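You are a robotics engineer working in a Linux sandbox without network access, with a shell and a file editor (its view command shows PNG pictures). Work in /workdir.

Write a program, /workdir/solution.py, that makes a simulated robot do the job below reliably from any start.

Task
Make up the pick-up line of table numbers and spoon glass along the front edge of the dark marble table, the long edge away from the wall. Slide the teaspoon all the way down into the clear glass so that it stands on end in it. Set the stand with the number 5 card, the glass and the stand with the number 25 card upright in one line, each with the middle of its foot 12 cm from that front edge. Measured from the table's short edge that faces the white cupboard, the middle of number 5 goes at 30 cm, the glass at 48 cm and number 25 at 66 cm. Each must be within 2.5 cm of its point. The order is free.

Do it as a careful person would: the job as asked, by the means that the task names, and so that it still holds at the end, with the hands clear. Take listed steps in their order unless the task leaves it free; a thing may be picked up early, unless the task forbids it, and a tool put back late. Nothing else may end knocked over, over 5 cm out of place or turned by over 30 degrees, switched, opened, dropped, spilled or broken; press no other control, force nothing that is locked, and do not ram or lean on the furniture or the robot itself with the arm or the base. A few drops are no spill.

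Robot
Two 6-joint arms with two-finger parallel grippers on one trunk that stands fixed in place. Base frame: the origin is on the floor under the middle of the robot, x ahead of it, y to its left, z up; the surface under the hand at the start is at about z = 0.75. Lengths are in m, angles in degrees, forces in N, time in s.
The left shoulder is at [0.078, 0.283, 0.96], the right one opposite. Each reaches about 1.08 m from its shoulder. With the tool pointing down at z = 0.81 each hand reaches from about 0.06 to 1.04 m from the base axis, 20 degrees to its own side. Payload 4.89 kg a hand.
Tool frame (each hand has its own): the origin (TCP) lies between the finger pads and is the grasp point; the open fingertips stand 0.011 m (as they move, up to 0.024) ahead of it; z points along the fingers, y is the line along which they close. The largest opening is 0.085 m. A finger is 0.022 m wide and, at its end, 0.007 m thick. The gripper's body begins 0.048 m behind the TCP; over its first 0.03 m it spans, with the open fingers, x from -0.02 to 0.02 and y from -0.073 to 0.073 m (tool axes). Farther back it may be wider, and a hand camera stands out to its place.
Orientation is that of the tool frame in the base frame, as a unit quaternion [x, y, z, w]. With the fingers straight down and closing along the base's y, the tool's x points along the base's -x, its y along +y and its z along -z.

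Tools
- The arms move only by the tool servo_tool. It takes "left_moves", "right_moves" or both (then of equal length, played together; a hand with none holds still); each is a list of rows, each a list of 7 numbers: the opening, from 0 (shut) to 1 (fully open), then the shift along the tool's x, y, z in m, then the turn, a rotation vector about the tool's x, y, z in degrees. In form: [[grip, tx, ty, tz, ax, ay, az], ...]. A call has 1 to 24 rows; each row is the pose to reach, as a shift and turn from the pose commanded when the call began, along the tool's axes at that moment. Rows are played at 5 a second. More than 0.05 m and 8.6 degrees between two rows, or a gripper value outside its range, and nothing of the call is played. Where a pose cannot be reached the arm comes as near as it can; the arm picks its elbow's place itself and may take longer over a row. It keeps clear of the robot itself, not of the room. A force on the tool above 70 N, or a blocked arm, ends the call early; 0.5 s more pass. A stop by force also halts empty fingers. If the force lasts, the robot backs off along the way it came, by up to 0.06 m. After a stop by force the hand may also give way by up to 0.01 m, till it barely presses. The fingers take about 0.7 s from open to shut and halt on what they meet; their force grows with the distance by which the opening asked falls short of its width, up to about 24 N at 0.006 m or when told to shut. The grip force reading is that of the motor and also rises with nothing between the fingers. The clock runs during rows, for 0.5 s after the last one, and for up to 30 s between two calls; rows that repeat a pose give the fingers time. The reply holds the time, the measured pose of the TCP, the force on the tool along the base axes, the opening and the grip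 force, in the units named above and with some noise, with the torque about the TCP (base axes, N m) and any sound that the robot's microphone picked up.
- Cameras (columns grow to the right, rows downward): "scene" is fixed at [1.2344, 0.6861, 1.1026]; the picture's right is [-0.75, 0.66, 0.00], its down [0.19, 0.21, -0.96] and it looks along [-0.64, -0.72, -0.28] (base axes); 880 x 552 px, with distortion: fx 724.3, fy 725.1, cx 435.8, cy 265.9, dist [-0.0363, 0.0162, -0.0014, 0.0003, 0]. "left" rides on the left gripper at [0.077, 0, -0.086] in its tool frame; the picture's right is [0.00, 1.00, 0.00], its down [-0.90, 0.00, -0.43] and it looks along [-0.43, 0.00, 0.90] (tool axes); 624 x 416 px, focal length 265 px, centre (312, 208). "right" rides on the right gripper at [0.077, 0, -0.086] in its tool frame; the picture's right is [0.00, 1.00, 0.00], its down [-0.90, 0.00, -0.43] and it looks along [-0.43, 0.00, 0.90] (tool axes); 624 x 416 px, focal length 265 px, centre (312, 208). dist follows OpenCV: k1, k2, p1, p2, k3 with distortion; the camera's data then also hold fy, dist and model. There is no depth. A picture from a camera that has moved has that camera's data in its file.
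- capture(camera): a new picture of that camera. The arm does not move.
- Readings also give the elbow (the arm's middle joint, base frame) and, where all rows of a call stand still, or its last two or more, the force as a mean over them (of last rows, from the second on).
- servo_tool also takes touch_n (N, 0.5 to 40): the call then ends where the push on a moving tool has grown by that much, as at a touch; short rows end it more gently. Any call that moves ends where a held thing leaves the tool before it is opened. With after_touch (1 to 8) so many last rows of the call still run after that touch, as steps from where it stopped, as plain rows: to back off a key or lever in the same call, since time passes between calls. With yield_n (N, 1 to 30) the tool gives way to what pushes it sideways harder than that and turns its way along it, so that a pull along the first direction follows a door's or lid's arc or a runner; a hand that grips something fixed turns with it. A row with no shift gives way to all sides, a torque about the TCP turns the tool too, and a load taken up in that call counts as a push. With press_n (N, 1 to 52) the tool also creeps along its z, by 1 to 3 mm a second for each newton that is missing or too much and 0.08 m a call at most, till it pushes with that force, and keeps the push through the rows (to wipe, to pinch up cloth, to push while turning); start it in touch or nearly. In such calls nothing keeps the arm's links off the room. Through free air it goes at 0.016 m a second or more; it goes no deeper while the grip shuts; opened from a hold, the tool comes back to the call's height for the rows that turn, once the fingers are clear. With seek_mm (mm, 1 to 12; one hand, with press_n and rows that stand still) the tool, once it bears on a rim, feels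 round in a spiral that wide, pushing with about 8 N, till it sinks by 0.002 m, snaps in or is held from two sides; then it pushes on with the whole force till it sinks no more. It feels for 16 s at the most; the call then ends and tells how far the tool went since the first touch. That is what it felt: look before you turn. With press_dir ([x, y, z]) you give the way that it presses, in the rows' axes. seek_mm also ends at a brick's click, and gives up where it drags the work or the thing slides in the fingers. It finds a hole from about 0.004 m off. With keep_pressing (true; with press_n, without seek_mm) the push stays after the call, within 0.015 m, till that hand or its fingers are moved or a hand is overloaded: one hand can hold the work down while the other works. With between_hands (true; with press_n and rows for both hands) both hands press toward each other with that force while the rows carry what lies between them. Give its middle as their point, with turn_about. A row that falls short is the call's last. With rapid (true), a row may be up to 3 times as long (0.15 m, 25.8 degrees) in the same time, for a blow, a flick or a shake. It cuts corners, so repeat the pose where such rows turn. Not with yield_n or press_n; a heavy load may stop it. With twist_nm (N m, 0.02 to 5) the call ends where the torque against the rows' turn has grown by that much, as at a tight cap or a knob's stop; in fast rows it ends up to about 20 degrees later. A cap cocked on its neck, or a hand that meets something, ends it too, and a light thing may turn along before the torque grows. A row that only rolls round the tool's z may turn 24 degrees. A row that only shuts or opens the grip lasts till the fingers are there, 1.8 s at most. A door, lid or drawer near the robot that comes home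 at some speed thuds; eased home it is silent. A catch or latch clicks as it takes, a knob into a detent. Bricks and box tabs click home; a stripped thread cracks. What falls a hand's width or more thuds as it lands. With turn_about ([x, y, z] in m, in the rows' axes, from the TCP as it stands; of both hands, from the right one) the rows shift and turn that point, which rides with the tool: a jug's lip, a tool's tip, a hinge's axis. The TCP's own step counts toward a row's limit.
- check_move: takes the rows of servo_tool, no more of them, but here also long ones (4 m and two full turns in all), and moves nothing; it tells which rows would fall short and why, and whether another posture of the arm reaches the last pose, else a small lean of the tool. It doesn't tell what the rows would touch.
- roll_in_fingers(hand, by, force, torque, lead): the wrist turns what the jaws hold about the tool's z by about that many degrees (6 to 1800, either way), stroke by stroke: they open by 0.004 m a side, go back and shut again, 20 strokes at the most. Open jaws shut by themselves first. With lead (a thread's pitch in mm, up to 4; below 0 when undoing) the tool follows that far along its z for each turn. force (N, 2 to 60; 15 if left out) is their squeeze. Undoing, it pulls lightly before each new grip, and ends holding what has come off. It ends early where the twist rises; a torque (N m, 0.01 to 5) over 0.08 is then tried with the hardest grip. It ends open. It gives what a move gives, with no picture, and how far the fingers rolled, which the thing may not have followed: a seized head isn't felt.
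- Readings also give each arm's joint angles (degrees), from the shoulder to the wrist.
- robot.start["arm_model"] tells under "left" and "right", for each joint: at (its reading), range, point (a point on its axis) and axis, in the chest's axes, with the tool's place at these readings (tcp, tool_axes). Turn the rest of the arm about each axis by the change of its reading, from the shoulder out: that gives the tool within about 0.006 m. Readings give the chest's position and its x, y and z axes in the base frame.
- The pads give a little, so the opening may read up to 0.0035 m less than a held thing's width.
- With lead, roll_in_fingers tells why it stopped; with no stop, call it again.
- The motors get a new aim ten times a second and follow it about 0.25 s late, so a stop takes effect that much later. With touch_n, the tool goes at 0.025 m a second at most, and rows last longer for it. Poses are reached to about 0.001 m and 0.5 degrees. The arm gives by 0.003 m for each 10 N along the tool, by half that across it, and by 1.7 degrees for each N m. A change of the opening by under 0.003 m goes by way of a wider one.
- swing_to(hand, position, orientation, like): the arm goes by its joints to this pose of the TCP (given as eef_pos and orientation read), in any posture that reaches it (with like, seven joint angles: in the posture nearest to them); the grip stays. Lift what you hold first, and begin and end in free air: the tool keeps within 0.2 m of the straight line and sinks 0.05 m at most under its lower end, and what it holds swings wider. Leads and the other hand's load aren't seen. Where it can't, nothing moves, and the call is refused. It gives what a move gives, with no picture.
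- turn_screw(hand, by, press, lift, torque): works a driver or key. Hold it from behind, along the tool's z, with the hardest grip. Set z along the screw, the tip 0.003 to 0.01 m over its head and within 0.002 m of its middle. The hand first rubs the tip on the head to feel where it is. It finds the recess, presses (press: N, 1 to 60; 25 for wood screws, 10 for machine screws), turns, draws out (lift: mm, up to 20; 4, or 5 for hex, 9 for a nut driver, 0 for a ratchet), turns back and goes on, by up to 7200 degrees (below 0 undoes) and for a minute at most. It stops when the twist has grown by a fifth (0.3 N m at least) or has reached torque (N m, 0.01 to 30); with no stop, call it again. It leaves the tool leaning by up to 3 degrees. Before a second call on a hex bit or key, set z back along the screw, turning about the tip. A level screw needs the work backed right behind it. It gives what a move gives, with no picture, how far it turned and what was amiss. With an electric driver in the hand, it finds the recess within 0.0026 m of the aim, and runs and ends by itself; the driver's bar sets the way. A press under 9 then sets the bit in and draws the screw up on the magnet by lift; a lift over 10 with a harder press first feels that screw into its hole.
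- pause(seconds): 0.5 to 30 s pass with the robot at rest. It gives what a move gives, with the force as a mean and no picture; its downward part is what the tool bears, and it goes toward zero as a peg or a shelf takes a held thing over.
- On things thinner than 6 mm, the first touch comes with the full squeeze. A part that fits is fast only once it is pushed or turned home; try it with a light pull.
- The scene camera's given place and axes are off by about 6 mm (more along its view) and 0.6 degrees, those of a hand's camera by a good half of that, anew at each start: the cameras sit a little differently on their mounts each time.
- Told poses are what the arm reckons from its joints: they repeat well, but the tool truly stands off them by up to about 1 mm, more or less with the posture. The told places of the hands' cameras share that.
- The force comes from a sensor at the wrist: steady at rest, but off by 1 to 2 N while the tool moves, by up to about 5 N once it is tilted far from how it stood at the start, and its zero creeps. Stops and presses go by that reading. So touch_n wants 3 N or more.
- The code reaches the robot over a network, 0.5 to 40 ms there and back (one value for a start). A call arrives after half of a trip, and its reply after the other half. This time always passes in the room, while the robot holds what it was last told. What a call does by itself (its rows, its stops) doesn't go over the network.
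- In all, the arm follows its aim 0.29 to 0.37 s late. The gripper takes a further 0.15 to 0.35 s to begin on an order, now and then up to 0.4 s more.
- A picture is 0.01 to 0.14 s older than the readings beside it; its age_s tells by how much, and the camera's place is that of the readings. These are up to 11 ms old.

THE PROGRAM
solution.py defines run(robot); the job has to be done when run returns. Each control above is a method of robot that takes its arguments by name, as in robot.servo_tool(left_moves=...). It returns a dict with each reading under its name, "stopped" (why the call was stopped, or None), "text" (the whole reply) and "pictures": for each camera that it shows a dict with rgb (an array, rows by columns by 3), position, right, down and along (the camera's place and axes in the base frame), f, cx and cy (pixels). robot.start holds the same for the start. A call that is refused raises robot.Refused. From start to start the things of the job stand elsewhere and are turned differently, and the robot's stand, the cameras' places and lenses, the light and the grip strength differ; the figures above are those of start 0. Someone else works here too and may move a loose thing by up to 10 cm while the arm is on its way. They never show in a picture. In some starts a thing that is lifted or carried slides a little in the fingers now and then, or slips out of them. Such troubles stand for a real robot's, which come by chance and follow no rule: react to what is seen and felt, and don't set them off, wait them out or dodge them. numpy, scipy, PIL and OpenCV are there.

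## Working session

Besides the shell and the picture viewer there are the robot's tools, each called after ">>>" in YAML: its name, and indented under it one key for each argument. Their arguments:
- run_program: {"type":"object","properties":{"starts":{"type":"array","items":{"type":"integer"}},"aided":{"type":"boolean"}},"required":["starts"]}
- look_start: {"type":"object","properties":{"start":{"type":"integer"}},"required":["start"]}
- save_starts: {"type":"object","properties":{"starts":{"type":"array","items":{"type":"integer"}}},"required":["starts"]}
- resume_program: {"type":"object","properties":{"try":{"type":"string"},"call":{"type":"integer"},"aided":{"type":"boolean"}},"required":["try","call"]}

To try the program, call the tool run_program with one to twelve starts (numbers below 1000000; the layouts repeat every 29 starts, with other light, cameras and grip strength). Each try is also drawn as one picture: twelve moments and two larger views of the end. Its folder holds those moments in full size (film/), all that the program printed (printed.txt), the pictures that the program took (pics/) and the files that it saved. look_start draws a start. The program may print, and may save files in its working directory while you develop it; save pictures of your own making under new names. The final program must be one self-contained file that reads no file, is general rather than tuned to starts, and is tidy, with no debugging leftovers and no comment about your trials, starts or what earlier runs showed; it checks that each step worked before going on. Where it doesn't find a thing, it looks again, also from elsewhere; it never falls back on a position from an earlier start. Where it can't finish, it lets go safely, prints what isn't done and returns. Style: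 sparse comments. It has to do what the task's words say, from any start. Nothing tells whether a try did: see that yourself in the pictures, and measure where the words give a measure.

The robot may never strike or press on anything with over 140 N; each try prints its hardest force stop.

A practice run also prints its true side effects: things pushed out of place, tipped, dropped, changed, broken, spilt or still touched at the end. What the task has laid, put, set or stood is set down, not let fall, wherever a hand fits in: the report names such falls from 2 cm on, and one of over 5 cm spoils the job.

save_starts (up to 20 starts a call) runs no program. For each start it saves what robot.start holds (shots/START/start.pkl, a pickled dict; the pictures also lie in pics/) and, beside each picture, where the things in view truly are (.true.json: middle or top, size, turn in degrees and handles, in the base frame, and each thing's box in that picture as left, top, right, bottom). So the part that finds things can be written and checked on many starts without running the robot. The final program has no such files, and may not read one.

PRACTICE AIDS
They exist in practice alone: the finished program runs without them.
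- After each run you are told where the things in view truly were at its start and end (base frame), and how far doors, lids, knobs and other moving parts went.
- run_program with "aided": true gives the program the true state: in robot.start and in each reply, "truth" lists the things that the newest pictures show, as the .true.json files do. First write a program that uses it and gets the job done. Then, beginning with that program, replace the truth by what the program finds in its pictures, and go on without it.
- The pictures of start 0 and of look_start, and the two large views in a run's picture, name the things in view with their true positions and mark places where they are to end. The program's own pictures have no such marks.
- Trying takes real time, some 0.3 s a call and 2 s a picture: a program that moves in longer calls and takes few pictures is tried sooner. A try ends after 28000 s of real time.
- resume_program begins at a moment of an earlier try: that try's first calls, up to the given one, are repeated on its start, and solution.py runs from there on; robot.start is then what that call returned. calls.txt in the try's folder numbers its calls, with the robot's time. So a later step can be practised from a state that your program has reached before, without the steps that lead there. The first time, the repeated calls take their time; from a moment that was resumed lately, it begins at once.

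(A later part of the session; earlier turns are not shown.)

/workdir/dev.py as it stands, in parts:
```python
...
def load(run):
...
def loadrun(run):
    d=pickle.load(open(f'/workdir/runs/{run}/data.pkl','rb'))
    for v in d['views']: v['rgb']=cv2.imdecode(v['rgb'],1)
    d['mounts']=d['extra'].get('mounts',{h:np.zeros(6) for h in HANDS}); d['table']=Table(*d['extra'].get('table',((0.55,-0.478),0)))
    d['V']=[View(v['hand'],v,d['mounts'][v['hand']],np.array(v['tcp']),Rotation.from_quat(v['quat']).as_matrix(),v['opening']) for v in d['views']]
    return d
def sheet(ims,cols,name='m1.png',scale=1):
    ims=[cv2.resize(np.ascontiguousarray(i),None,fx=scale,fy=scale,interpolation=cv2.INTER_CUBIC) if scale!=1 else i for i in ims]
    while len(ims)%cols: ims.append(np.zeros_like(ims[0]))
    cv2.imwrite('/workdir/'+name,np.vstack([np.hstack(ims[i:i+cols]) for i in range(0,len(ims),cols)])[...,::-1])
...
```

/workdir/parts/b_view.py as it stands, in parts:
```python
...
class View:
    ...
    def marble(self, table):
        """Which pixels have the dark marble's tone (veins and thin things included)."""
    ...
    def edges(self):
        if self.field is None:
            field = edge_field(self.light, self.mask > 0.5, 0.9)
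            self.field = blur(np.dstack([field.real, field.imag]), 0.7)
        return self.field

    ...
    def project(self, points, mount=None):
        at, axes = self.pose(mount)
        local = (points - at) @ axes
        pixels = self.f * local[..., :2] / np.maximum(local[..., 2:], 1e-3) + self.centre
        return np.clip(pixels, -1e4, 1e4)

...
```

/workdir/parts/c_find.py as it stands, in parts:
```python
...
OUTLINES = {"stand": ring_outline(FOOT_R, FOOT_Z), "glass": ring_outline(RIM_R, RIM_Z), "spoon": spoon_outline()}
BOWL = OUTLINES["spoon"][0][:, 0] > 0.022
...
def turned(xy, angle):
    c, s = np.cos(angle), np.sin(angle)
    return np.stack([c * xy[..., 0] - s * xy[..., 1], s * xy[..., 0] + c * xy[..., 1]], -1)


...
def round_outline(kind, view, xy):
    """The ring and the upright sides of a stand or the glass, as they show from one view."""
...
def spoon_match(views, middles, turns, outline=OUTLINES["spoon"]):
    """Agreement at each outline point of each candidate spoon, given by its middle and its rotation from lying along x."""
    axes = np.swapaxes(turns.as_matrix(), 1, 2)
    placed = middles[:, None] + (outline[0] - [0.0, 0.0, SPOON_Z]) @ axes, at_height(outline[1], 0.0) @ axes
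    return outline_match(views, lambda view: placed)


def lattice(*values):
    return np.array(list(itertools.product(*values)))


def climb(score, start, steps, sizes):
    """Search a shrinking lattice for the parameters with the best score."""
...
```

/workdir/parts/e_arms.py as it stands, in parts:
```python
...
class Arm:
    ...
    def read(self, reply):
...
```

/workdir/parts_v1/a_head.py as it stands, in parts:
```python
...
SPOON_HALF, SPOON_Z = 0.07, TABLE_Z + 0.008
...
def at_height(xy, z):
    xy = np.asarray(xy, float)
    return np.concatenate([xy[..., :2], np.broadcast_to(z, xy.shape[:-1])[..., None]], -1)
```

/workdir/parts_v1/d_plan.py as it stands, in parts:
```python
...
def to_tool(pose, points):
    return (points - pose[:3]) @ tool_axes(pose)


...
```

>>> run_program:
  starts: [2,9,21,23,5,16]
  aided: true

```text
start 2: the program ran to its end; ended at 1743 s after 877 calls; force stops 0; side effects: none; picture: runs/012_start2/film.png
truly, at the start (base frame, m): teaspoon middle [0.658, 0.345, 0.757], turned -116.0 degrees; glass top [0.75, 0.06, 0.762], turned -35.0 degrees; tumbler middle [0.75, 0.06, 0.796], turned -35.0 degrees; dark marble table top [0.951, 0.124, 0.75], turned -90.0 degrees; table number middle [0.773, 0.437, 0.855], turned 25.0 degrees; table number middle [0.701, -0.28, 0.855], turned -71.0 degrees
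truly, at the end (base frame, m): teaspoon middle [0.715, 0.265, 0.757], turned -115.0 degrees; glass top [0.721, 0.001, 0.762], turned -35.0 degrees; tumbler middle [0.721, 0.001, 0.796], turned -35.0 degrees; dark marble table top [0.951, 0.124, 0.75], turned -90.0 degrees; table number middle [0.773, 0.437, 0.855], turned 25.0 degrees; table number middle [0.701, -0.28, 0.855], turned -71.0 degrees
Looking again: the glass is not where it was
Looking again: the glass is not where it was
Looking again: stopped in row 1 (left hand): the held thing left the tool; the commanded pose is now the measured one
Looking again: the glass is not where it was
Looking again: the glass is not where it was
Looking again: the glass is not where it was
Looking again: the glass is not where it was
Looking again: the glass is not where it was
Looking again: the glass is not where it was
Looking again: the glass is not where it was
Looking again: the glass is not where it was
Looking again: the glass is not where it was
Looking again: the glass is not where it was
Looking again: the glass is not where it was
Looking again: stopped in row 1 (left hand): the held thing left the tool; the commanded pose is now the measured one
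Looking again: the glass is not where it was
Looking again: the glass is not where it was
Looking again: stopped in row 16 (left hand): the held thing left the tool; the commanded pose is now the measured one
Looking again: stopped in row 13 (left hand): the held thing left the tool; the commanded pose is now the measured one
Looking again: the glass is not where it was
Looking again: the glass is not where it was
Looking again: the glass is not where it was
Looking again: the spoon does not sit right in the fingers
Not done: 5 is not seen at its place; 25 is not seen at its place; the spoon is not in the glass

start 9: the program ran to its end; ended at 1658 s after 823 calls; force stops 0; side effects: none; picture: runs/012_start9/film.png
truly, at the start (base frame, m): teaspoon middle [0.849, 0.168, 0.757], turned -158.0 degrees; glass top [0.732, 0.058, 0.762], turned 166.0 degrees; tumbler middle [0.732, 0.058, 0.796], turned 166.0 degrees; dark marble table top [0.851, 0.124, 0.75], turned -90.0 degrees; table number middle [0.623, 0.453, 0.855], turned 180.0 degrees; table number middle [0.651, -0.277, 0.855], turned 17.0 degrees; standing paper napkin middle [0.899, -0.09, 0.84], its own corners [[0.898, -0.058, 0.79], [0.903, -0.122, 0.79], [0.905, -0.132, 0.888], [0.892, -0.049, 0.888]], 8% lying open
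truly, at the end (base frame, m): teaspoon middle [0.869, 0.23, 0.757], turned 176.0 degrees; glass top [0.619, 0.002, 0.762], turned 166.0 degrees; tumbler middle [0.619, 0.002, 0.796], turned 166.0 degrees; dark marble table top [0.851, 0.124, 0.75], turned -90.0 degrees; table number middle [0.623, 0.453, 0.855], turned 180.0 degrees; table number middle [0.651, -0.277, 0.855], turned 17.0 degrees
truly, parts that move: spray bottle trigger turns from 0 (shut) to 20 (open) degrees: -0 at the start, -0 to -0 on the way, -0 at the end
Looking again: the spoon is not where it was
Looking again: stopped in row 17 (left hand): the held thing left the tool; the commanded pose is now the measured one
Looking again: stopped in row 14 (left hand): the held thing left the tool; the commanded pose is now the measured one
Looking again: the glass is not where it was
Looking again: the glass is not where it was
Looking again: stopped in row 19 (left hand): the held thing left the tool; the commanded pose is now the measured one
Looking again: the glass is not where it was
Looking again: the glass is not where it was
Looking again: the glass is not where it was
Looking again: the glass is not where it was
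Looking again: stopped in row 19 (left hand): the held thing left the tool; the commanded pose is now the measured one
Looking again: the spoon does not sit right in the fingers
Looking again: the spoon does not sit right in the fingers
Looking again: stopped in row 14 (left hand): the held thing left the tool; the commanded pose is now the measured one
Looking again: the glass is not where it was
Looking again: the spoon does not sit right in the fingers
Looking again: stopped in row 6 (left hand): the held thing left the tool; the commanded pose is now the measured one
Looking again: the glass is not where it was
Looking again: the spoon did not go down into the glass
Looking again: the glass is not where it was
Looking again: stopped in row 6 (left hand): the held thing left the tool; the commanded pose is now the measured one
Looking again: the spoon did not go down into the glass
Looking again: stopped in row 1 (left hand): the held thing left the tool; the commanded pose is now the measured one
Not done: 5 is not seen at its place; 25 is not seen at its place; the spoon is not in the glass

start 21: the program ran to its end; ended at 1635 s after 871 calls; force stops 0; side effects: none; picture: runs/012_start21/film.png
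truly, at the start (base frame, m): teaspoon middle [0.627, 0.16, 0.757], turned -151.0 degrees; glass top [0.797, -0.128, 0.762], turned 108.0 degrees; tumbler middle [0.797, -0.128, 0.796], turned 108.0 degrees; dark marble table top [0.901, 0.124, 0.75], turned -90.0 degrees; table number middle [0.693, 0.312, 0.855], turned 37.0 degrees; table number middle [0.665, -0.336, 0.855], turned -152.0 degrees
truly, at the end (base frame, m): teaspoon middle [0.696, 0.141, 0.757], turned -162.0 degrees; glass top [0.671, 0.004, 0.762], turned 108.0 degrees; tumbler middle [0.671, 0.004, 0.796], turned 108.0 degrees; dark marble table top [0.901, 0.124, 0.75], turned -90.0 degrees; table number middle [0.693, 0.312, 0.855], turned 37.0 degrees; table number middle [0.665, -0.336, 0.855], turned -152.0 degrees
truly, parts that move: spray bottle trigger turns from 0 (shut) to 20 (open) degrees: -0 at the start, -0 to -0 on the way, -0 at the end
Looking again: the glass is not where it was
Looking again: the spoon is not where it was
Looking again: the glass is not where it was
Looking again: the glass is not where it was
Looking again: the glass is not where it was
Looking again: the glass is not where it was
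Looking again: stopped in row 14 (right hand): the held thing left the tool; the commanded pose is now the measured one
Looking again: the glass is not where it was
Looking again: stopped in row 1 (left hand): the held thing left the tool; the commanded pose is now the measured one
Looking again: the glass is not where it was
Looking again: the glass is not where it was
Looking again: the glass is not where it was
Looking again: the glass is not where it was
Looking again: the glass is not where it was
Looking again: the glass is not where it was
Looking again: the glass is not where it was
Looking again: the glass is not where it was
Looking again: the glass is not where it was
Looking again: the glass is not where it was
Looking again: the glass is not where it was
Looking again: the glass is not where it was
Looking again: the glass is not where it was
Looking again: stopped in row 18 (left hand): the held thing left the tool; the commanded pose is now the measured one
Not done: 5 is not seen at its place; 25 is not seen at its place; the spoon is not in the glass

start 23: the program ran to its end; ended at 1610 s after 800 calls; force stops 0; side effects: none; picture: runs/012_start23/film.png
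truly, at the start (base frame, m): teaspoon middle [0.636, 0.269, 0.757], turned -155.0 degrees; glass top [0.895, 0.268, 0.762], turned -58.0 degrees; tumbler middle [0.895, 0.268, 0.796], turned -58.0 degrees; dark marble table top [0.901, 0.124, 0.75], turned -90.0 degrees; table number middle [0.618, 0.507, 0.855], turned -59.0 degrees; table number middle [0.783, -0.315, 0.855], turned 106.0 degrees
truly, at the end (base frame, m): teaspoon middle [0.745, 0.012, 0.758], turned -78.0 degrees; tumbler middle [0.728, -0.338, 0.796], turned -54.0 degrees; dark marble table top [0.901, 0.124, 0.75], turned -90.0 degrees; table number middle [0.676, 0.184, 0.855], turned -79.0 degrees; table number middle [0.673, -0.178, 0.855], turned 108.0 degrees
truly, parts that move: spray bottle trigger turns from 0 (shut) to 20 (open) degrees: -0 at the start, -0 to -0 on the way, -0 at the end
Looking again: stopped in row 18 (left hand): the held thing left the tool; the commanded pose is now the measured one
Looking again: the glass is not where it was
Looking again: stopped in row 13 (left hand): the held thing left the tool; the commanded pose is now the measured one
Looking again: the spoon does not sit right in the fingers
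Looking again: the spoon does not sit right in the fingers
Looking again: stopped in row 6 (left hand): the held thing left the tool; the commanded pose is now the measured one
Looking again: the spoon does not sit right in the fingers
Looking again: the glass is not where it was
Looking again: stopped in row 13 (left hand): the held thing left the tool; the commanded pose is now the measured one
Looking again: the spoon does not sit right in the fingers
Looking again: stopped in row 16 (left hand): the held thing left the tool; the commanded pose is now the measured one
Looking again: the glass is not where it was
Looking again: the glass is not where it was
Looking again: the glass is not where it was
Looking again: the glass is not where it was
Looking again: the glass is not where it was
Looking again: the glass is not where it was
Looking again: the glass is not where it was
Looking again: stopped in row 17 (left hand): the held thing left the tool; the commanded pose is now the measured one
Looking again: stopped in row 1 (right hand): the held thing left the tool; the commanded pose is now the measured one
Not done: glass is not seen at its place; the spoon is not in the glass

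start 5: the program ran to its end; ended at 183 s after 96 calls; force stops 0; side effects: none; picture: runs/012_start5/film.png
truly, at the start (base frame, m): teaspoon middle [0.876, 0.0, 0.757], turned -162.0 degrees; glass top [0.872, 0.283, 0.762], turned 62.0 degrees; tumbler middle [0.872, 0.283, 0.796], turned 62.0 degrees; dark marble table top [0.901, 0.074, 0.75], turned -90.0 degrees; table number middle [0.75, 0.528, 0.855], turned 58.0 degrees; table number middle [0.79, -0.199, 0.855], turned 90.0 degrees; standing paper napkin middle [0.949, -0.14, 0.84], its own corners [[0.948, -0.108, 0.79], [0.953, -0.172, 0.79], [0.955, -0.182, 0.888], [0.942, -0.099, 0.888]], 8% lying open
truly, at the end (base frame, m): teaspoon middle [0.876, 0.0, 0.757], turned -162.0 degrees; glass top [0.67, -0.049, 0.762], turned 62.0 degrees; tumbler middle [0.67, -0.049, 0.796], turned 62.0 degrees; dark marble table top [0.901, 0.074, 0.75], turned -90.0 degrees; table number middle [0.669, 0.132, 0.855], turned 58.0 degrees; table number middle [0.669, -0.229, 0.855], turned 90.0 degrees
truly, parts that move: spray bottle trigger turns from 0 (shut) to 20 (open) degrees: -0 at the start, -0 to -0 on the way, -0 at the end
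Not done: the spoon is not in the glass

start 16: the program ran to its end; ended at 478 s after 234 calls; force stops 0; side effects: none; picture: runs/012_start16/film.png
truly, at the start (base frame, m): teaspoon middle [0.61, 0.005, 0.757], turned -166.0 degrees; glass top [0.992, 0.125, 0.762], turned -31.0 degrees; tumbler middle [0.992, 0.125, 0.796], turned -31.0 degrees; dark marble table top [0.851, 0.024, 0.75], turned -90.0 degrees; table number middle [0.679, 0.33, 0.855], turned 56.0 degrees; table number middle [0.624, -0.381, 0.855], turned -76.0 degrees; standing paper napkin middle [0.899, -0.19, 0.84], its own corners [[0.898, -0.158, 0.79], [0.903, -0.222, 0.79], [0.905, -0.232, 0.888], [0.892, -0.149, 0.888]], 8% lying open; full napkin box middle [0.9, -0.19, 0.785], turned -82.0 degrees; open paper napkin middle [0.89, -0.43, 0.751], its own corners [[0.793, -0.318, 0.75], [0.778, -0.527, 0.75], [0.987, -0.542, 0.75], [1.002, -0.333, 0.75]], 100% lying open; full napkin box base middle [0.9, -0.19, 0.757], turned -82.0 degrees
truly, at the end (base frame, m): teaspoon middle [0.61, 0.005, 0.757], turned -166.0 degrees; glass top [0.992, 0.125, 0.762], turned -31.0 degrees; tumbler middle [0.992, 0.125, 0.796], turned -31.0 degrees; dark marble table top [0.851, 0.024, 0.75], turned -90.0 degrees; table number middle [0.619, 0.083, 0.855], turned 61.0 degrees; table number middle [0.619, -0.277, 0.855], turned -79.0 degrees
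truly, parts that move: spray bottle trigger turns from 0 (shut) to 20 (open) degrees: -0 at the start, -0 to -0 on the way, -0 at the end
Looking again: stopped in row 9 (left hand): the held thing left the tool; the commanded pose is now the measured one
Not done: glass is not seen at its place; the spoon is not in the glass
```

```bash
cd /workdir; for s in 2 9 21 23; do echo == $s; grep -A1 -E "^ ?held" runs/012_start$s/log.txt | grep -c .; grep -B3 -E "HITCH the glass is not" runs/012_start$s/log.txt | head -0; awk '/^held/{h=$0} /found glass shows/{f=$0} /^ view/{v=$2} /HITCH/{print v, h, "|", f, "|", substr($0,7,40)}' runs/012_start$s/log.txt | cut -c1-170 | head -12; done
```

```text
== 2
125
24 held 0.32 [0.1031 0.0017 0.025 ] swing 0.6 |  found glass shows  [0.15 off 3.1 err [2.1 0.4]] | the glass is not where it was
36 held 0.37 [ 0.0982 -0.0005  0.0311] swing 3.9 |  found glass shows  [0.23 off 3.1 err [1.6 0.4]] | the glass is not where it was
44 held 0.38 [ 0.0967 -0.0014  0.0229] swing -0.6 |  found glass shows  [0.54 off 0.4 err [-1.3 -0.3]] | stopped in row 1 (left hand): the held t
57 held 0.37 [0.0993 0.0005 0.0261] swing 1.1 |  found glass shows  [0.22 off 2.8 err [1.3 0.2]] | the glass is not where it was
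69 held 0.38 [0.0983 0.0004 0.0237] swing 0.0 |  found glass shows  [0.22 off 3.4 err [1.8 0.4]] | the glass is not where it was
81 held 0.42 [0.0973 0.0001 0.0238] swing 0.0 |  found glass shows  [0.24 off 3.4 err [1.6 0.2]] | the glass is not where it was
93 held 0.42 [0.0976 0.0001 0.0238] swing 0.0 |  found glass shows  [0.23 off 3.3 err [1.6 0.5]] | the glass is not where it was
105 held 0.39 [0.0976 0.001  0.0255] swing 1.1 |  found glass shows  [0.24 off 2.6 err [ 1.2 -0.1]] | the glass is not where it was
117 held 0.4 [0.098  0.0005 0.0246] swing 0.6 |  found glass shows  [0.22 off 2.9 err [1.6 0.1]] | the glass is not where it was
129 held 0.39 [0.0972 0.     0.0255] swing 1.1 |  found glass shows  [0.23 off 2.6 err [1.3 0.1]] | the glass is not where it was
141 held 0.4 [0.0972 0.0002 0.0247] swing 0.6 |  found glass shows  [0.23 off 3.6 err [ 2.7 -0.2]] | the glass is not where it was
153 held 0.4 [0.0969 0.0002 0.0281] swing 2.5 |  found glass shows  [0.23 off 3.1 err [1.3 0.2]] | the glass is not where it was
== 9
104
19  |  found glass shows  [0.45 off 0.9 err [-0.1 -0.7]] | the spoon is not where it was
28 held 0.37 [ 0.0974 -0.0018  0.0262] swing 1.1 |  found glass shows  [0.39 off 1.3 err [1. 0.]] | stopped in row 17 (left hand): the held 
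37 held 0.45 [ 0.0973 -0.0004  0.0225] swing -0.6 |  found glass shows  [0.49 off 0.9 err [0.1 0. ]] | stopped in row 14 (left hand): the held 
50 held 0.4 [ 0.0968 -0.0017  0.0219] swing -1.1 |  found glass shows  [0.24 off 2.0 err [-2.2 -0.5]] | the glass is not where it was
62 held 0.4 [ 0.0975 -0.001   0.0227] swing -0.6 |  found glass shows  [0.25 off 1.7 err [-1.7 -0.2]] | the glass is not where it was
73 held 0.4 [ 0.0973 -0.0015  0.0239] swing 0.0 |  found glass shows  [0.25 off 1.8 err [-1.4 -0.4]] | stopped in row 19 (left hand): the held 
85 held 0.37 [ 0.0959 -0.0005  0.0232] swing 0.0 |  found glass shows  [0.28 off 1.6 err [-2.2 -0.3]] | the glass is not where it was
97 held 0.4 [ 0.0967 -0.0002  0.0256] swing 1.1 |  found glass shows  [0.25 off 1.2 err [-1.9 -0.3]] | the glass is not where it was
109 held 0.34 [ 0.0947 -0.0014  0.0303] swing 3.6 |  found glass shows  [0.28 off 2.1 err [-2.  -0.7]] | the glass is not where it was
121 held 0.39 [ 0.098  -0.0002  0.0229] swing -0.6 |  found glass shows  [0.22 off 3.1 err [-2.6 -0.7]] | the glass is not where it was
132 held 0.4 [0.0969 0.0013 0.0238] swing 0.0 |  found glass shows  [0.22 off 4.0 err [-2.9 -0.9]] | stopped in row 19 (left hand): the held 
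144 held 0.13 [ 0.1141 -0.0068 -0.0076] swing -8.1 |  found glass shows  [0.53 off 3.1 err [-2.2  1.5]] | the spoon does not sit right in the fing
== 21
122
24 held 0.36 [ 0.0971 -0.0002  0.0252] swing 0.8 |  found glass shows  [0.25 off 2.3 err [2.2 1.7]] | the glass is not where it was
31 held 0.36 [ 0.0971 -0.0002  0.0252] swing 0.8 |  found glass shows  [0.45 off 4.0 err [3.7 0.6]] | the spoon is not where it was
44 held 0.31 [0.0983 0.0029 0.0271] swing 2.7 |  found glass shows  [0.18 off 0.4 err [2.7 0.5]] | the glass is not where it was
56 held 0.35 [ 0.0967 -0.0004  0.0235] swing 0.6 |  found glass shows  [0.19 off 1.7 err [1.5 2.1]] | the glass is not where it was
68 held 0.26 [ 0.1002 -0.0006  0.0383] swing 8.6 |  found glass shows  [0.18 off 3.1 err [ 1.2 -1. ]] | the glass is not where it was
80 held 0.32 [ 0.0962 -0.0014  0.0266] swing 2.5 |  found glass shows  [0.17 off 1.5 err [0.6 0.5]] | the glass is not where it was
88 held 0.39 [ 0.0966 -0.0018  0.0222] swing 0.0 |  found glass shows  [0.57 off 0.2 err [0.3 1.8]] | stopped in row 14 (right hand): the held
101 held 0.4 [0.0981 0.001  0.0254] swing 0.6 |  found glass shows  [0.25 off 3.2 err [2.8 2. ]] | the glass is not where it was
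109 held 0.29 [ 0.0891 -0.0032  0.0556] swing 19.2 |  found glass shows  [0.45 off 4.0 err [3.6 1. ]] | stopped in row 1 (left hand): the held t
121 held 0.29 [0.0976 0.0017 0.0269] swing 1.4 |  found glass shows  [0.24 off 3.1 err [2.5 1.2]] | the glass is not where it was
133 held 0.31 [0.0994 0.0021 0.0279] swing 1.9 |  found glass shows  [0.23 off 0.7 err [3.2 0. ]] | the glass is not where it was
145 held 0.41 [ 0.0973 -0.0008  0.0305] swing 3.9 |  found glass shows  [0.24 off 2.1 err [1.4 0. ]] | the glass is not where it was
== 23
98
20 held 0.48 [0.0972 0.0006 0.0222] swing -0.6 |  found glass shows  [0.43 off 1.0 err [2.3 0.9]] | stopped in row 18 (left hand): the held 
33 held 0.26 [0.0987 0.0022 0.0291] swing 3.1 |  found glass shows  [0.20 off 3.4 err [1.7 0.9]] | the glass is not where it was
45 held 0.28 [ 0.0961 -0.0001  0.0491] swing 14.4 |  found glass shows  [0.10 off 2.4 err [-0.8  0. ]] | stopped in row 13 (left hand): the held 
57 held 0.15 [ 0.0885 -0.0053  0.0649] swing 31.9 |  found glass shows  [0.42 off 1.8 err [2.6 1.5]] | the spoon does not sit right in the fing
69 held 0.16 [0.1018 0.0054 0.0004] swing -5.6 |  found glass shows  [0.44 off 4.2 err [-1.2 -0.3]] | the spoon does not sit right in the fing
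77 held 0.16 [0.1018 0.0054 0.0004] swing -5.6 |  found glass shows  [0.49 off 0.9 err [-0.7 -1. ]] | stopped in row 6 (left hand): the held t
87 held 0.15 [ 0.0991  0.0034 -0.0097] swing -11.1 |  found glass shows  [0.54 off 1.2 err [-1.4  0. ]] | the spoon does not sit right in the fing
100 held 0.3 [0.0971 0.003  0.0243] swing 0.2 |  found glass shows  [0.20 off 2.0 err [0.8 0.7]] | the glass is not where it was
108 held 0.44 [0.0975 0.0004 0.0237] swing 0.0 |  found glass shows  [0.43 off 0.5 err [-1.  0.]] | stopped in row 13 (left hand): the held 
120 held 0.15 [ 0.0781 -0.0025  0.0359] swing 9.4 |  found glass shows  [0.43 off 0.9 err [-0.3 -0.5]] | the spoon does not sit right in the fing
132 held 0.32 [ 0.0967 -0.0026  0.0234] swing 0.0 |  found glass shows  [0.23 off 1.8 err [ 0.3 -0.5]] | stopped in row 16 (left hand): the held 
145 held 0.37 [0.0975 0.0007 0.0236] swing 0.0 |  found glass shows  [0.19 off 6.3 err [ 4.5 -4.7]] | the glass is not where it was
```

```bash
cd /workdir && sed -n '/PLAN spoon/,/HITCH/p' runs/012_start2/log.txt | head -42 | cut -c1-150
```

```text
PLAN spoon [0.66  0.347] -> None cost 1.03 left tilt -4 yaw 64 -> [20. 68.] real 73
  t72.5 l 0.6713 0.3719 0.9999 y63.7 t-4.0 w0.0851 g0.0 F[0.1, -0.4, -0.3] M[0.05, 0.02, -0.01]   
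 view 17 left
 found spoon shows  [0.46 off 4.8 err [4.4 5.7] 0.4deg]
  t74.6 l 0.6747 0.3769 0.8908 y64.7 t-4.1 w0.0851 g0.0 F[-0.8, -0.8, -0.6] M[0.11, -0.1, 0.01]   
 view 18 left
 found spoon shows  [0.46 off 1.0 err [3.5 5.2] 0.1deg]
  t76.5 l 0.6733 0.3752 0.8199 y64.2 t-4.1 w0.0851 g0.1 F[-0.8, -0.1, 0.0] M[0.01, -0.11, 0.0]   
 view 19 left
 found spoon shows  [0.47 off 0.7 err [3.4 4.5] -0.1deg]
  t78.1 l 0.6743 0.3758 0.8200 y64.2 t-3.8 w0.0240 g0.0 F[0.1, 0.2, -0.9] M[-0.02, 0.03, 0.01]   
  t80.7 l 0.6738 0.3750 0.7811 y64.3 t-4.2 w0.0240 g0.1 F[-0.3, 0.0, 0.1] M[0.0, -0.05, 0.0] {'touch_n': 3.0}  
  t83.1 l 0.6740 0.3751 0.7748 y64.2 t-3.7 w0.0240 g0.3 F[-0.5, -0.9, 0.1] M[0.11, -0.03, -0.01] {'touch_n': 3.0} stopped in row 10 (left hand): the f
  t85.0 l 0.6740 0.3752 0.7752 y64.2 t-3.7 w0.0083 g42.6 F[-0.7, 0.1, 1.5] M[0.03, -0.07, -0.01]   
  t86.8 l 0.6739 0.3752 0.8094 y64.2 t-3.7 w0.0083 g42.4 F[-0.5, -0.1, -0.7] M[0.03, -0.07, 0.0]   
 view 20 left
TRUTH teaspoon [0.658, 0.345, 0.757] -> [0.658, 0.345, 0.791] yaw -117.0 tilt 2 tcp-dist 0.04 w0.008
held 0.36 [0.1027 0.0014 0.0221] swing -1.0
  t92.4 l 0.6943 0.1865 0.8946 y41.8 t31.9 w0.0083 g42.9 F[-0.3, -0.2, 0.6] M[0.01, 0.01, -0.04]   
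  t97.0 l 0.7157 -0.0030 0.9794 y20.3 t67.8 w0.0083 g42.7 F[0.6, -0.4, 0.3] M[0.0, 0.11, 0.04]   
 view 21 left
TRUTH teaspoon [0.658, 0.345, 0.791] -> [0.721, 0.0, 0.941] yaw -163.0 tilt 72 tcp-dist 0.04 w0.008
 view 22 left
held 0.32 [0.1031 0.0017 0.025 ] swing 0.6
  t99.5 l 0.7189 -0.0039 0.9859 y20.2 t67.3 w0.0083 g43.2 F[1.0, -0.7, 0.5] M[0.02, 0.14, 0.05]   
  t101.3 l 0.7043 -0.0078 0.9608 y20.3 t67.3 w0.0083 g42.8 F[0.8, -1.1, 0.8] M[0.03, 0.18, 0.12] {'touch_n': 3.0}  
 view 23 left
TRUTH teaspoon [0.721, 0.0, 0.941] -> [0.709, -0.005, 0.923] yaw -163.0 tilt 71 tcp-dist 0.04 w0.008
 found glass shows  [0.15 off 3.1 err [2.1 0.4]]
  t103.3 l 0.7042 -0.0080 0.9859 y20.2 t67.2 w0.0083 g42.9 F[0.5, -0.9, 0.5] M[0.02, 0.12, 0.08]   
  t107.9 l 0.6889 0.1833 0.9303 y42.1 t31.9 w0.0083 g43.0 F[-0.3, -0.7, 0.2] M[0.07, -0.01, -0.02]   
  t112.5 l 0.6736 0.3755 0.8758 y64.3 t-3.7 w0.0083 g42.8 F[-0.1, -0.6, -0.9] M[0.08, -0.01, -0.02]   
 view 24 left
TRUTH teaspoon [0.709, -0.005, 0.923] -> [0.658, 0.345, 0.858] yaw -116.0 tilt 2 tcp-dist 0.04 w0.008
  t117.8 l 0.6735 0.3751 0.7866 y64.3 t-3.7 w0.0083 g42.8 F[0.1, 0.0, -0.7] M[0.0, 0.02, 0.0] {'touch_n': 6.0}  
  t120.6 l 0.6742 0.3753 0.7750 y64.2 t-3.7 w0.0083 g43.2 F[-0.4, -0.3, 0.4] M[0.02, -0.06, 0.0] {'touch_n': 6.0} stopped in row 11 (left hand): the f
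  t122.2 l 0.6742 0.3753 0.7750 y64.2 t-3.5 w0.0243 g0.0 F[-0.4, -0.3, -0.1] M[0.03, -0.05, 0.0]   
  t124.2 l 0.6739 0.3753 0.8197 y64.3 t-3.7 w0.0243 g0.0 F[-0.4, -0.2, -0.6] M[0.01, -0.05, -0.01]   
  t125.8 l 0.6747 0.3746 0.8903 y64.3 t-3.7 w0.0851 g0.1 F[-0.4, 0.1, 0.1] M[-0.02, -0.05, 0.0]   
  t127.7 l 0.6741 0.3762 1.0003 y63.8 t-4.2 w0.0851 g0.0 F[0.1, -0.3, 0.5] M[0.05, 0.03, -0.01]   
HITCH the glass is not where it was
PLAN spoon [0.663 0.351] -> None cost 1.12 left tilt -4 yaw 65 -> [20. 68.] real 145
```

```bash
cd /workdir && python - <<'EOF'
from dev import *
ims=[]
for run,ids in (('012_start2',(23,)),('012_start9',(49,)),('012_start21',(43,)),('012_start23',(32,))):
    d=loadrun(run)
    for i in ids:
        v,V=d['views'][i],d['V'][i]
        c=np.array([t for t in v['truth'] if t['name']=='tumbler'][0]['centre'][:2])
        pts,_=round_outline('glass',V,c)
        px=V.project(pts+at_height(c,0.))
        im=cv2.resize(v['rgb'][:220,162:462],None,fx=2.6,fy=2.6,interpolation=cv2.INTER_CUBIC)
        im=(255*(im/255.)**0.7).astype(np.uint8)
        for p in px: cv2.circle(im,(int((p[0]-162+.5)*2.6),int((p[1]+.5)*2.6)),1,(255,0,0),-1)
        ims.append(im)
sheet(ims,2)
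EOF
```

```text
(no output)
```

View /workdir/m1.png

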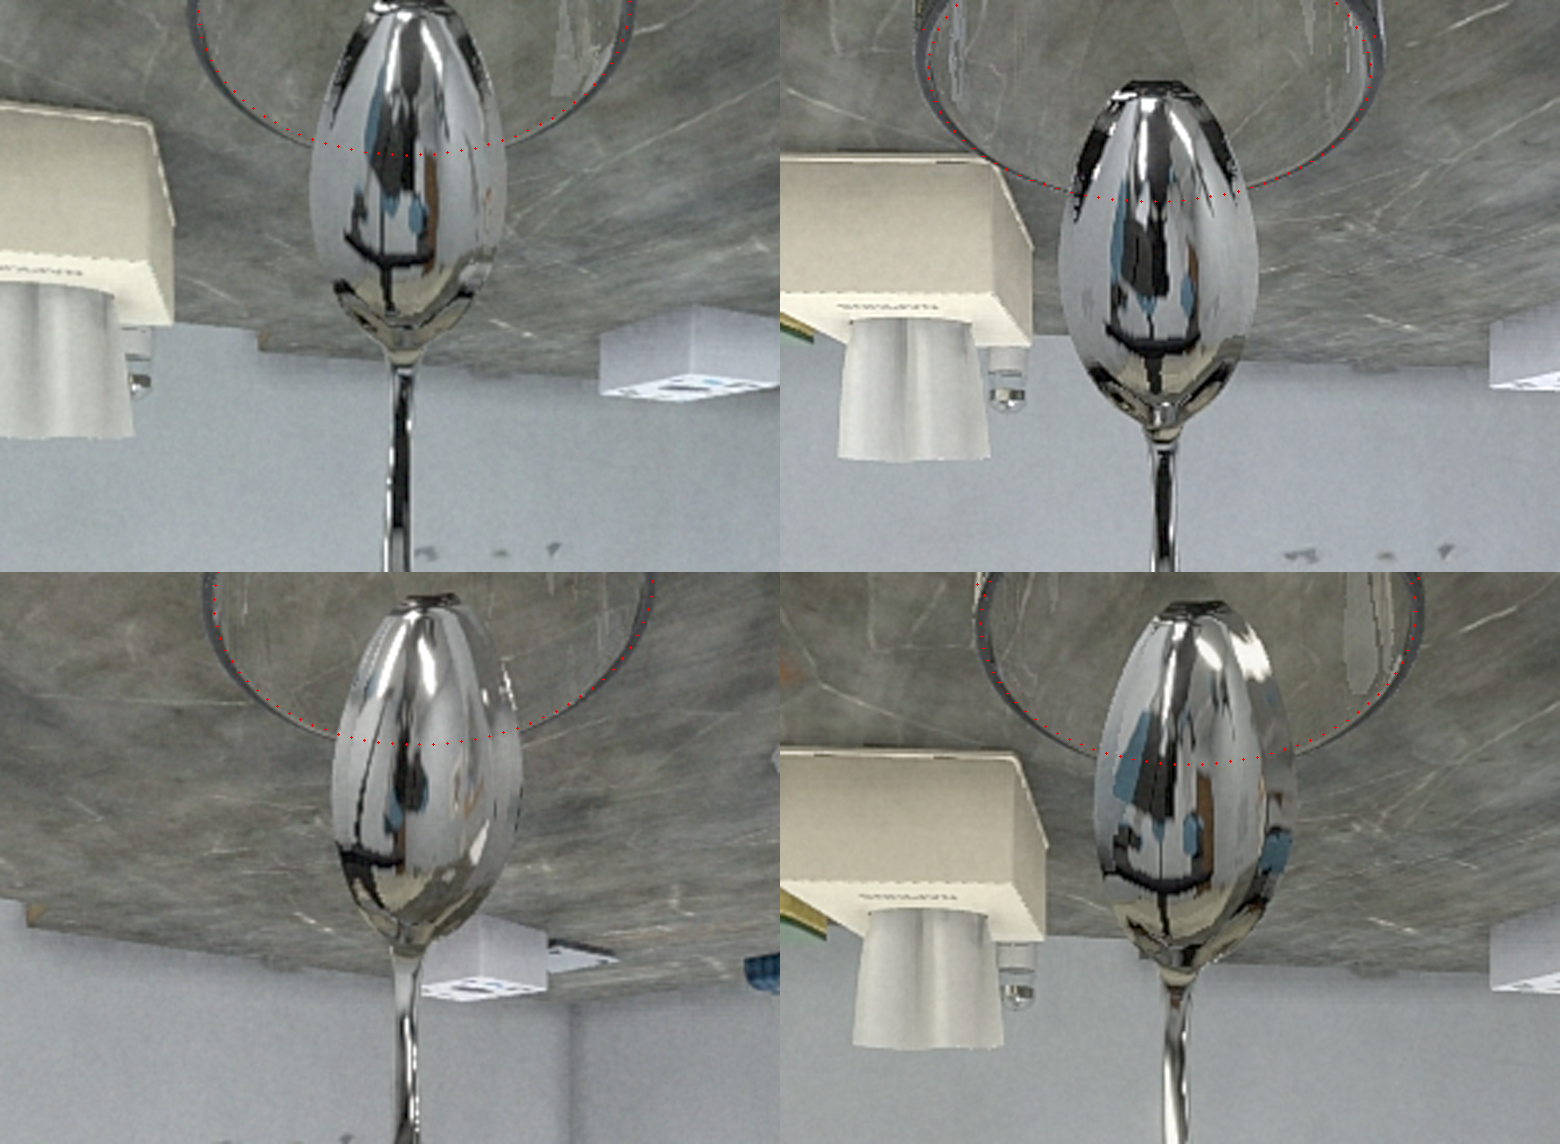

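```bash
cd /workdir && for s in 2 9 21 23 16; do echo == $s; awk '/^PLAN/{p=$2} /^  t[0-9]/{ if ($0 ~ /g4[0-9]\.|g3[5-9]\./) { if(!held){t0=substr($1,2); held=1; n++} last=substr($1,2)} else if (held) {tot+=substr($1,2)-t0; held=0} } /held thing left/&&/^  t/{printf "%s after %.1fs z%s %s %s %s| ", p, substr($1,2)-t0, $5, $7, $8, $9; d++} END{print "\n grips",n,"time",tot,"drops",d}' runs/012_start$s/log.txt; done
python - <<'EOF'
from dev import *
ims=[]
for run in ('012_start23','012_start9','012_start2'):
    d=loadrun(run); L=open(f'runs/{run}/log.txt').read().split('\n')
    for k,l in enumerate(L):
        if l.startswith(' view'): i=int(l.split()[1])
        if l.startswith('held') and float(l.split()[1])<0.17:
            v=d['views'][i]; sp=[t for t in v['truth'] if t['name']=='teaspoon']
            print(run,i,l,'w',v['width'],'tilt',round(np.degrees(v['pose'][4])),sp and (np.round(1e3*to_tool(v['pose'],np.array(sp[0]['centre']))),sp[0]['tilt']))
            im=cv2.resize(v['rgb'][:350,252:372],None,fx=1.5,fy=1.5,interpolation=cv2.INTER_CUBIC)
            im=(255*(im/255.)**0.7).astype(np.uint8); cv2.putText(im,run[9:]+':'+str(i),(5,20),0,0.7,(255,255,0),2); ims.append(im)
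sheet(ims,len(ims))
EOF
```

```text
== 2
spoon after 8.1s z0.8947 t32.0 w0.0000 g31.3| spoon after 3.2s z0.8101 t-4.2 w0.0000 g33.4| spoon after 6.8s z0.8538 t15.2 w0.0000 g34.0| spoon after 6.0s z0.8697 t12.6 w0.0000 g33.4| 
 grips 24 time 737.3 drops 4
== 9
spoon after 132.6s z0.9153 t32.6 w0.0000 g25.6| spoon after 185.0s z0.8853 t22.2 w0.0000 g25.3| spoon after 417.9s z0.8748 t-4.1 w0.0000 g24.6| spoon after 805.6s z0.8764 t-3.8 w0.0000 g24.9| spoon after 1008.1s z0.8627 t30.1 w0.0000 g25.6| spoon after 1217.8s z0.8092 t-3.8 w0.0000 g24.9| spoon after 1516.2s z0.8097 t-4.0 w0.0000 g24.2| spoon after 1653.2s z0.8092 t-4.2 w0.0000 g25.1| 
 grips  time  drops 8
== 21
spoon after 509.4s z0.8991 t25.1 w0.0000 g17.2| spoon after 631.7s z0.8094 t-4.1 w0.0000 g15.0| spoon after 1627.3s z0.9308 t27.8 w0.0000 g15.8| 
 grips  time  drops 3
== 23
spoon after 93.5s z0.9103 t30.0 w0.0000 g26.5| spoon after 169.9s z0.8016 t-3.7 w0.0000 g27.0| spoon after 250.3s z0.8840 t-0.3 w0.0000 g24.5| spoon after 467.3s z0.8096 t4.0 w0.0000 g23.4| spoon after 667.9s z0.8622 t17.4 w0.0000 g25.1| spoon after 821.7s z0.8740 t-3.8 w0.0000 g23.9| spoon after 1423.7s z0.9144 t34.3 w0.0000 g26.5| spoon after 1600.3s z0.9098 t18.7 w0.0000 g26.4| 
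 grips  time  drops 8
== 16
stand after 62.7s z0.8493 t54.8 w0.0000 g27.2| 
 grips  time  drops 1
012_start23 56 held 0.15 [ 0.0885 -0.0053  0.0649] swing 31.9 w 0.0027 tilt 76 (array([30.,  2., 10.]), 98)
012_start23 68 held 0.16 [0.1018 0.0054 0.0004] swing -5.6 w 0.0027 tilt 76 (array([30.,  2., 13.]), 98)
012_start23 86 held 0.15 [ 0.0991  0.0034 -0.0097] swing -11.1 w 0.0027 tilt 4 (array([29.,  3., 13.]), 87)
012_start23 119 held 0.15 [ 0.0781 -0.0025  0.0359] swing 9.4 w 0.0027 tilt 68 (array([25.,  3., 20.]), 99)
012_start9 143 held 0.13 [ 0.1141 -0.0068 -0.0076] swing -8.1 w 0.0028 tilt 76 (array([29., -3., 16.]), 100)
012_start9 153 held 0.15 [ 0.1002  0.0027 -0.0123] swing -12.5 w 0.0028 tilt 4 (array([28.,  2., 13.]), 86)
012_start9 186 held 0.12 [ 0.0542 -0.0046  0.0985] swing 52.5 w 0.0028 tilt 68 (array([25.,  3., 17.]), 98)
012_start2 275 held 0.14 [ 0.1031 -0.0038  0.0128] swing -6.4 w 0.0029 tilt 68 (array([28., -3., 17.]), 100)
```

View /workdir/m1.png

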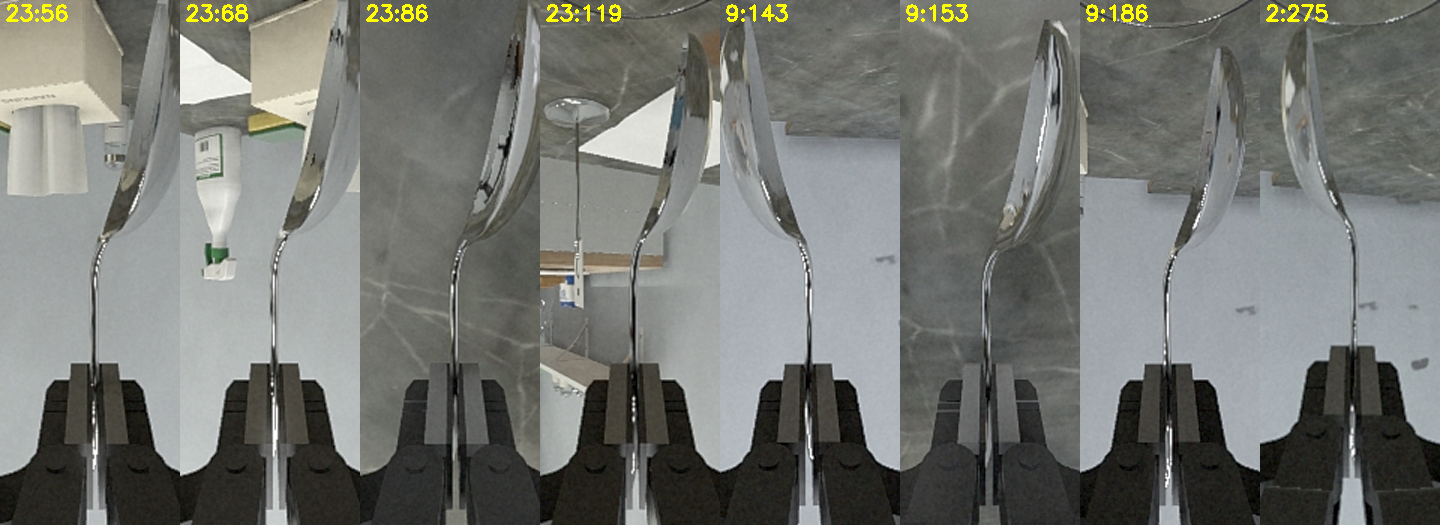

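```bash
cd /workdir && cat > t21.py <<'EOF'
from dev import *
import os
if not os.path.exists('cache/lying.pkl'):
    cases=[]
    for run in '011_start1 011_start0 011_start14 011_start19 012_start2 012_start9 012_start21 012_start23'.split():
        d=loadrun(run); seen={}
        for i,(v,V) in enumerate(zip(d['views'],d['V'])):
            sp={t['name']:t for t in v['truth'] or []}.get('teaspoon')
            if i<12 or sp is None or v['width']<0.08 or sp['centre'][2]>0.765 or np.linalg.norm(np.array(sp['centre'][:2])-v['tcp'][:2])>0.06: continue
            k=(round(sp['centre'][0]/0.02),round(sp['centre'][1]/0.02),round(sp['tilt']/8),round(v['tcp'][2],2))
            if k in seen: continue
            seen[k]=1
            V.edges(); V.marble(d['table']); V.rgb=None; V.light=None; V.plain=V.plain.astype(np.float32)
            cases.append((run,i,V,sp,d['table']))
    pickle.dump(cases,open('cache/lying.pkl','wb'))
cases=pickle.load(open('cache/lying.pkl','rb'))
points,way=OUTLINES['spoon']
part=np.digitize(points[:,0],[-0.0655,0.022,0.033,0.0665]); rim=points[:,0]>0.028
halo=(points[rim] - [0.047, 0, 0]) * [1.1, 1.17, 1] + [0.047, 0, 0], way[rim]
def make(V,W,h):
    if W is not None: w=(np.array(W)/sum(W)/np.bincount(part))[part]
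    def score(poses):
        a=[V],at_height(poses,SPOON_Z),Rotation.from_euler('z',poses[:,2:])
        m=spoon_match(*a)
        if W is None: s=(m.mean(1)+np.minimum(m[:,BOWL].mean(1),m[:,~BOWL].mean(1)))/2
        else: s=m@w
        if h: s=s-h*np.maximum(spoon_match(*a,halo),0).mean(1)
        return s
    return score
for W,h in ((None,0),(None,0.4),([1,1,1,3,1],0.7),([1,3,1,3,1],0.3),([1,3,1,2,1],0)):
    E=[]
    for run,i,V,sp,T in cases:
        c=np.array(sp['centre'][:2]); t=np.radians(sp['yaw']); f=make(V,W,h)
        g=lattice(np.arange(-0.009,0.0091,0.001),np.arange(-0.004,0.0041,0.001),np.radians([-2,-1,0,1,2]))
        P=np.c_[c+turned(g[:,:2],t),t+g[:,2]]
        s,b=climb(f,P[f(P).argmax()],[1,1,25],(0.0004,0.0002))
        E.append([V.tcp[2]-.75,sp['tilt'],s,*(1e3*turned(b[:2]-c,-t))])
    E=np.array(E); print(W,h)
    for nm,k in (('flat',E[:,1]<6),('rolled',(E[:,1]>=6)&(E[:,1]<90)),('over',E[:,1]>=90)):
        print('  ',nm,k.sum(),' | '.join(f"z{z} s{E[m,2].mean():.2f}/{E[m,2].min():.2f} along {E[m,3].mean():.1f}+-{E[m,3].std():.1f} max{np.abs(E[m,3]).max():.1f}" for z,m in ((z,k&(np.abs(E[:,0]-z)<0.03)) for z in (0.26,0.14,0.07)) if m.any()))
EOF
python t21.py
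```

```text
None 0
   flat 93 z0.26 s0.50/0.39 along -1.9+-2.1 max7.6 | z0.14 s0.57/0.46 along -0.5+-1.7 max6.3 | z0.07 s0.62/0.56 along -0.0+-1.1 max2.2
   rolled 60 z0.26 s0.57/0.43 along -1.4+-1.7 max5.2 | z0.14 s0.63/0.54 along -0.2+-1.3 max1.9 | z0.07 s0.62/0.53 along 0.1+-1.3 max2.4
   over 8 z0.26 s0.54/0.48 along -1.1+-1.8 max3.4 | z0.14 s0.61/0.58 along -0.6+-0.2 max0.8 | z0.07 s0.55/0.54 along -0.9+-0.3 max1.2
None 0.4
   flat 93 z0.26 s0.41/0.34 along -1.2+-2.0 max7.8 | z0.14 s0.50/0.41 along -0.1+-1.1 max2.2 | z0.07 s0.55/0.50 along -0.0+-1.1 max2.2
   rolled 60 z0.26 s0.49/0.34 along -0.7+-1.5 max3.4 | z0.14 s0.57/0.51 along -0.1+-1.3 max1.9 | z0.07 s0.56/0.50 along 0.2+-1.2 max2.4
   over 8 z0.26 s0.45/0.40 along -0.2+-1.2 max2.0 | z0.14 s0.53/0.49 along -0.6+-0.2 max0.8 | z0.07 s0.47/0.42 along -0.6+-0.2 max0.7
[1, 1, 1, 3, 1] 0.7
   flat 93 z0.26 s0.32/0.24 along -0.8+-1.6 max3.5 | z0.14 s0.43/0.35 along -0.1+-1.1 max2.2 | z0.07 s0.48/0.40 along -0.0+-1.1 max2.2
   rolled 60 z0.26 s0.40/0.24 along -0.5+-1.5 max3.1 | z0.14 s0.51/0.42 along -0.0+-1.3 max2.0 | z0.07 s0.51/0.39 along 0.1+-1.2 max2.4
   over 8 z0.26 s0.34/0.33 along -0.2+-1.6 max2.8 | z0.14 s0.41/0.34 along 1.7+-2.6 max4.3 | z0.07 s0.36/0.27 along 2.4+-2.8 max5.1
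[1, 3, 1, 3, 1] 0.3
   flat 93 z0.26 s0.47/0.40 along -0.9+-1.5 max3.5 | z0.14 s0.56/0.49 along -0.1+-1.1 max2.2 | z0.07 s0.60/0.56 along -0.1+-1.1 max2.2
   rolled 60 z0.26 s0.52/0.40 along -0.8+-1.4 max3.4 | z0.14 s0.59/0.54 along -0.1+-1.2 max1.9 | z0.07 s0.58/0.53 along 0.1+-1.2 max2.4
   over 8 z0.26 s0.47/0.44 along -0.9+-1.5 max2.8 | z0.14 s0.52/0.48 along -0.8+-0.2 max1.0 | z0.07 s0.47/0.43 along -0.9+-0.3 max1.3
[1, 3, 1, 2, 1] 0
   flat 93 z0.26 s0.55/0.47 along -1.3+-1.3 max3.9 | z0.14 s0.62/0.54 along -0.3+-1.2 max2.2 | z0.07 s0.66/0.62 along -0.1+-1.1 max2.2
   rolled 60 z0.26 s0.58/0.48 along -1.2+-1.5 max3.7 | z0.14 s0.64/0.58 along -0.3+-1.4 max2.8 | z0.07 s0.62/0.56 along 0.1+-1.2 max2.4
   over 8 z0.26 s0.55/0.51 along -2.3+-1.5 max4.4 | z0.14 s0.57/0.55 along -3.7+-2.7 max6.4 | z0.07 s0.53/0.52 along -1.4+-0.8 max2.3
```

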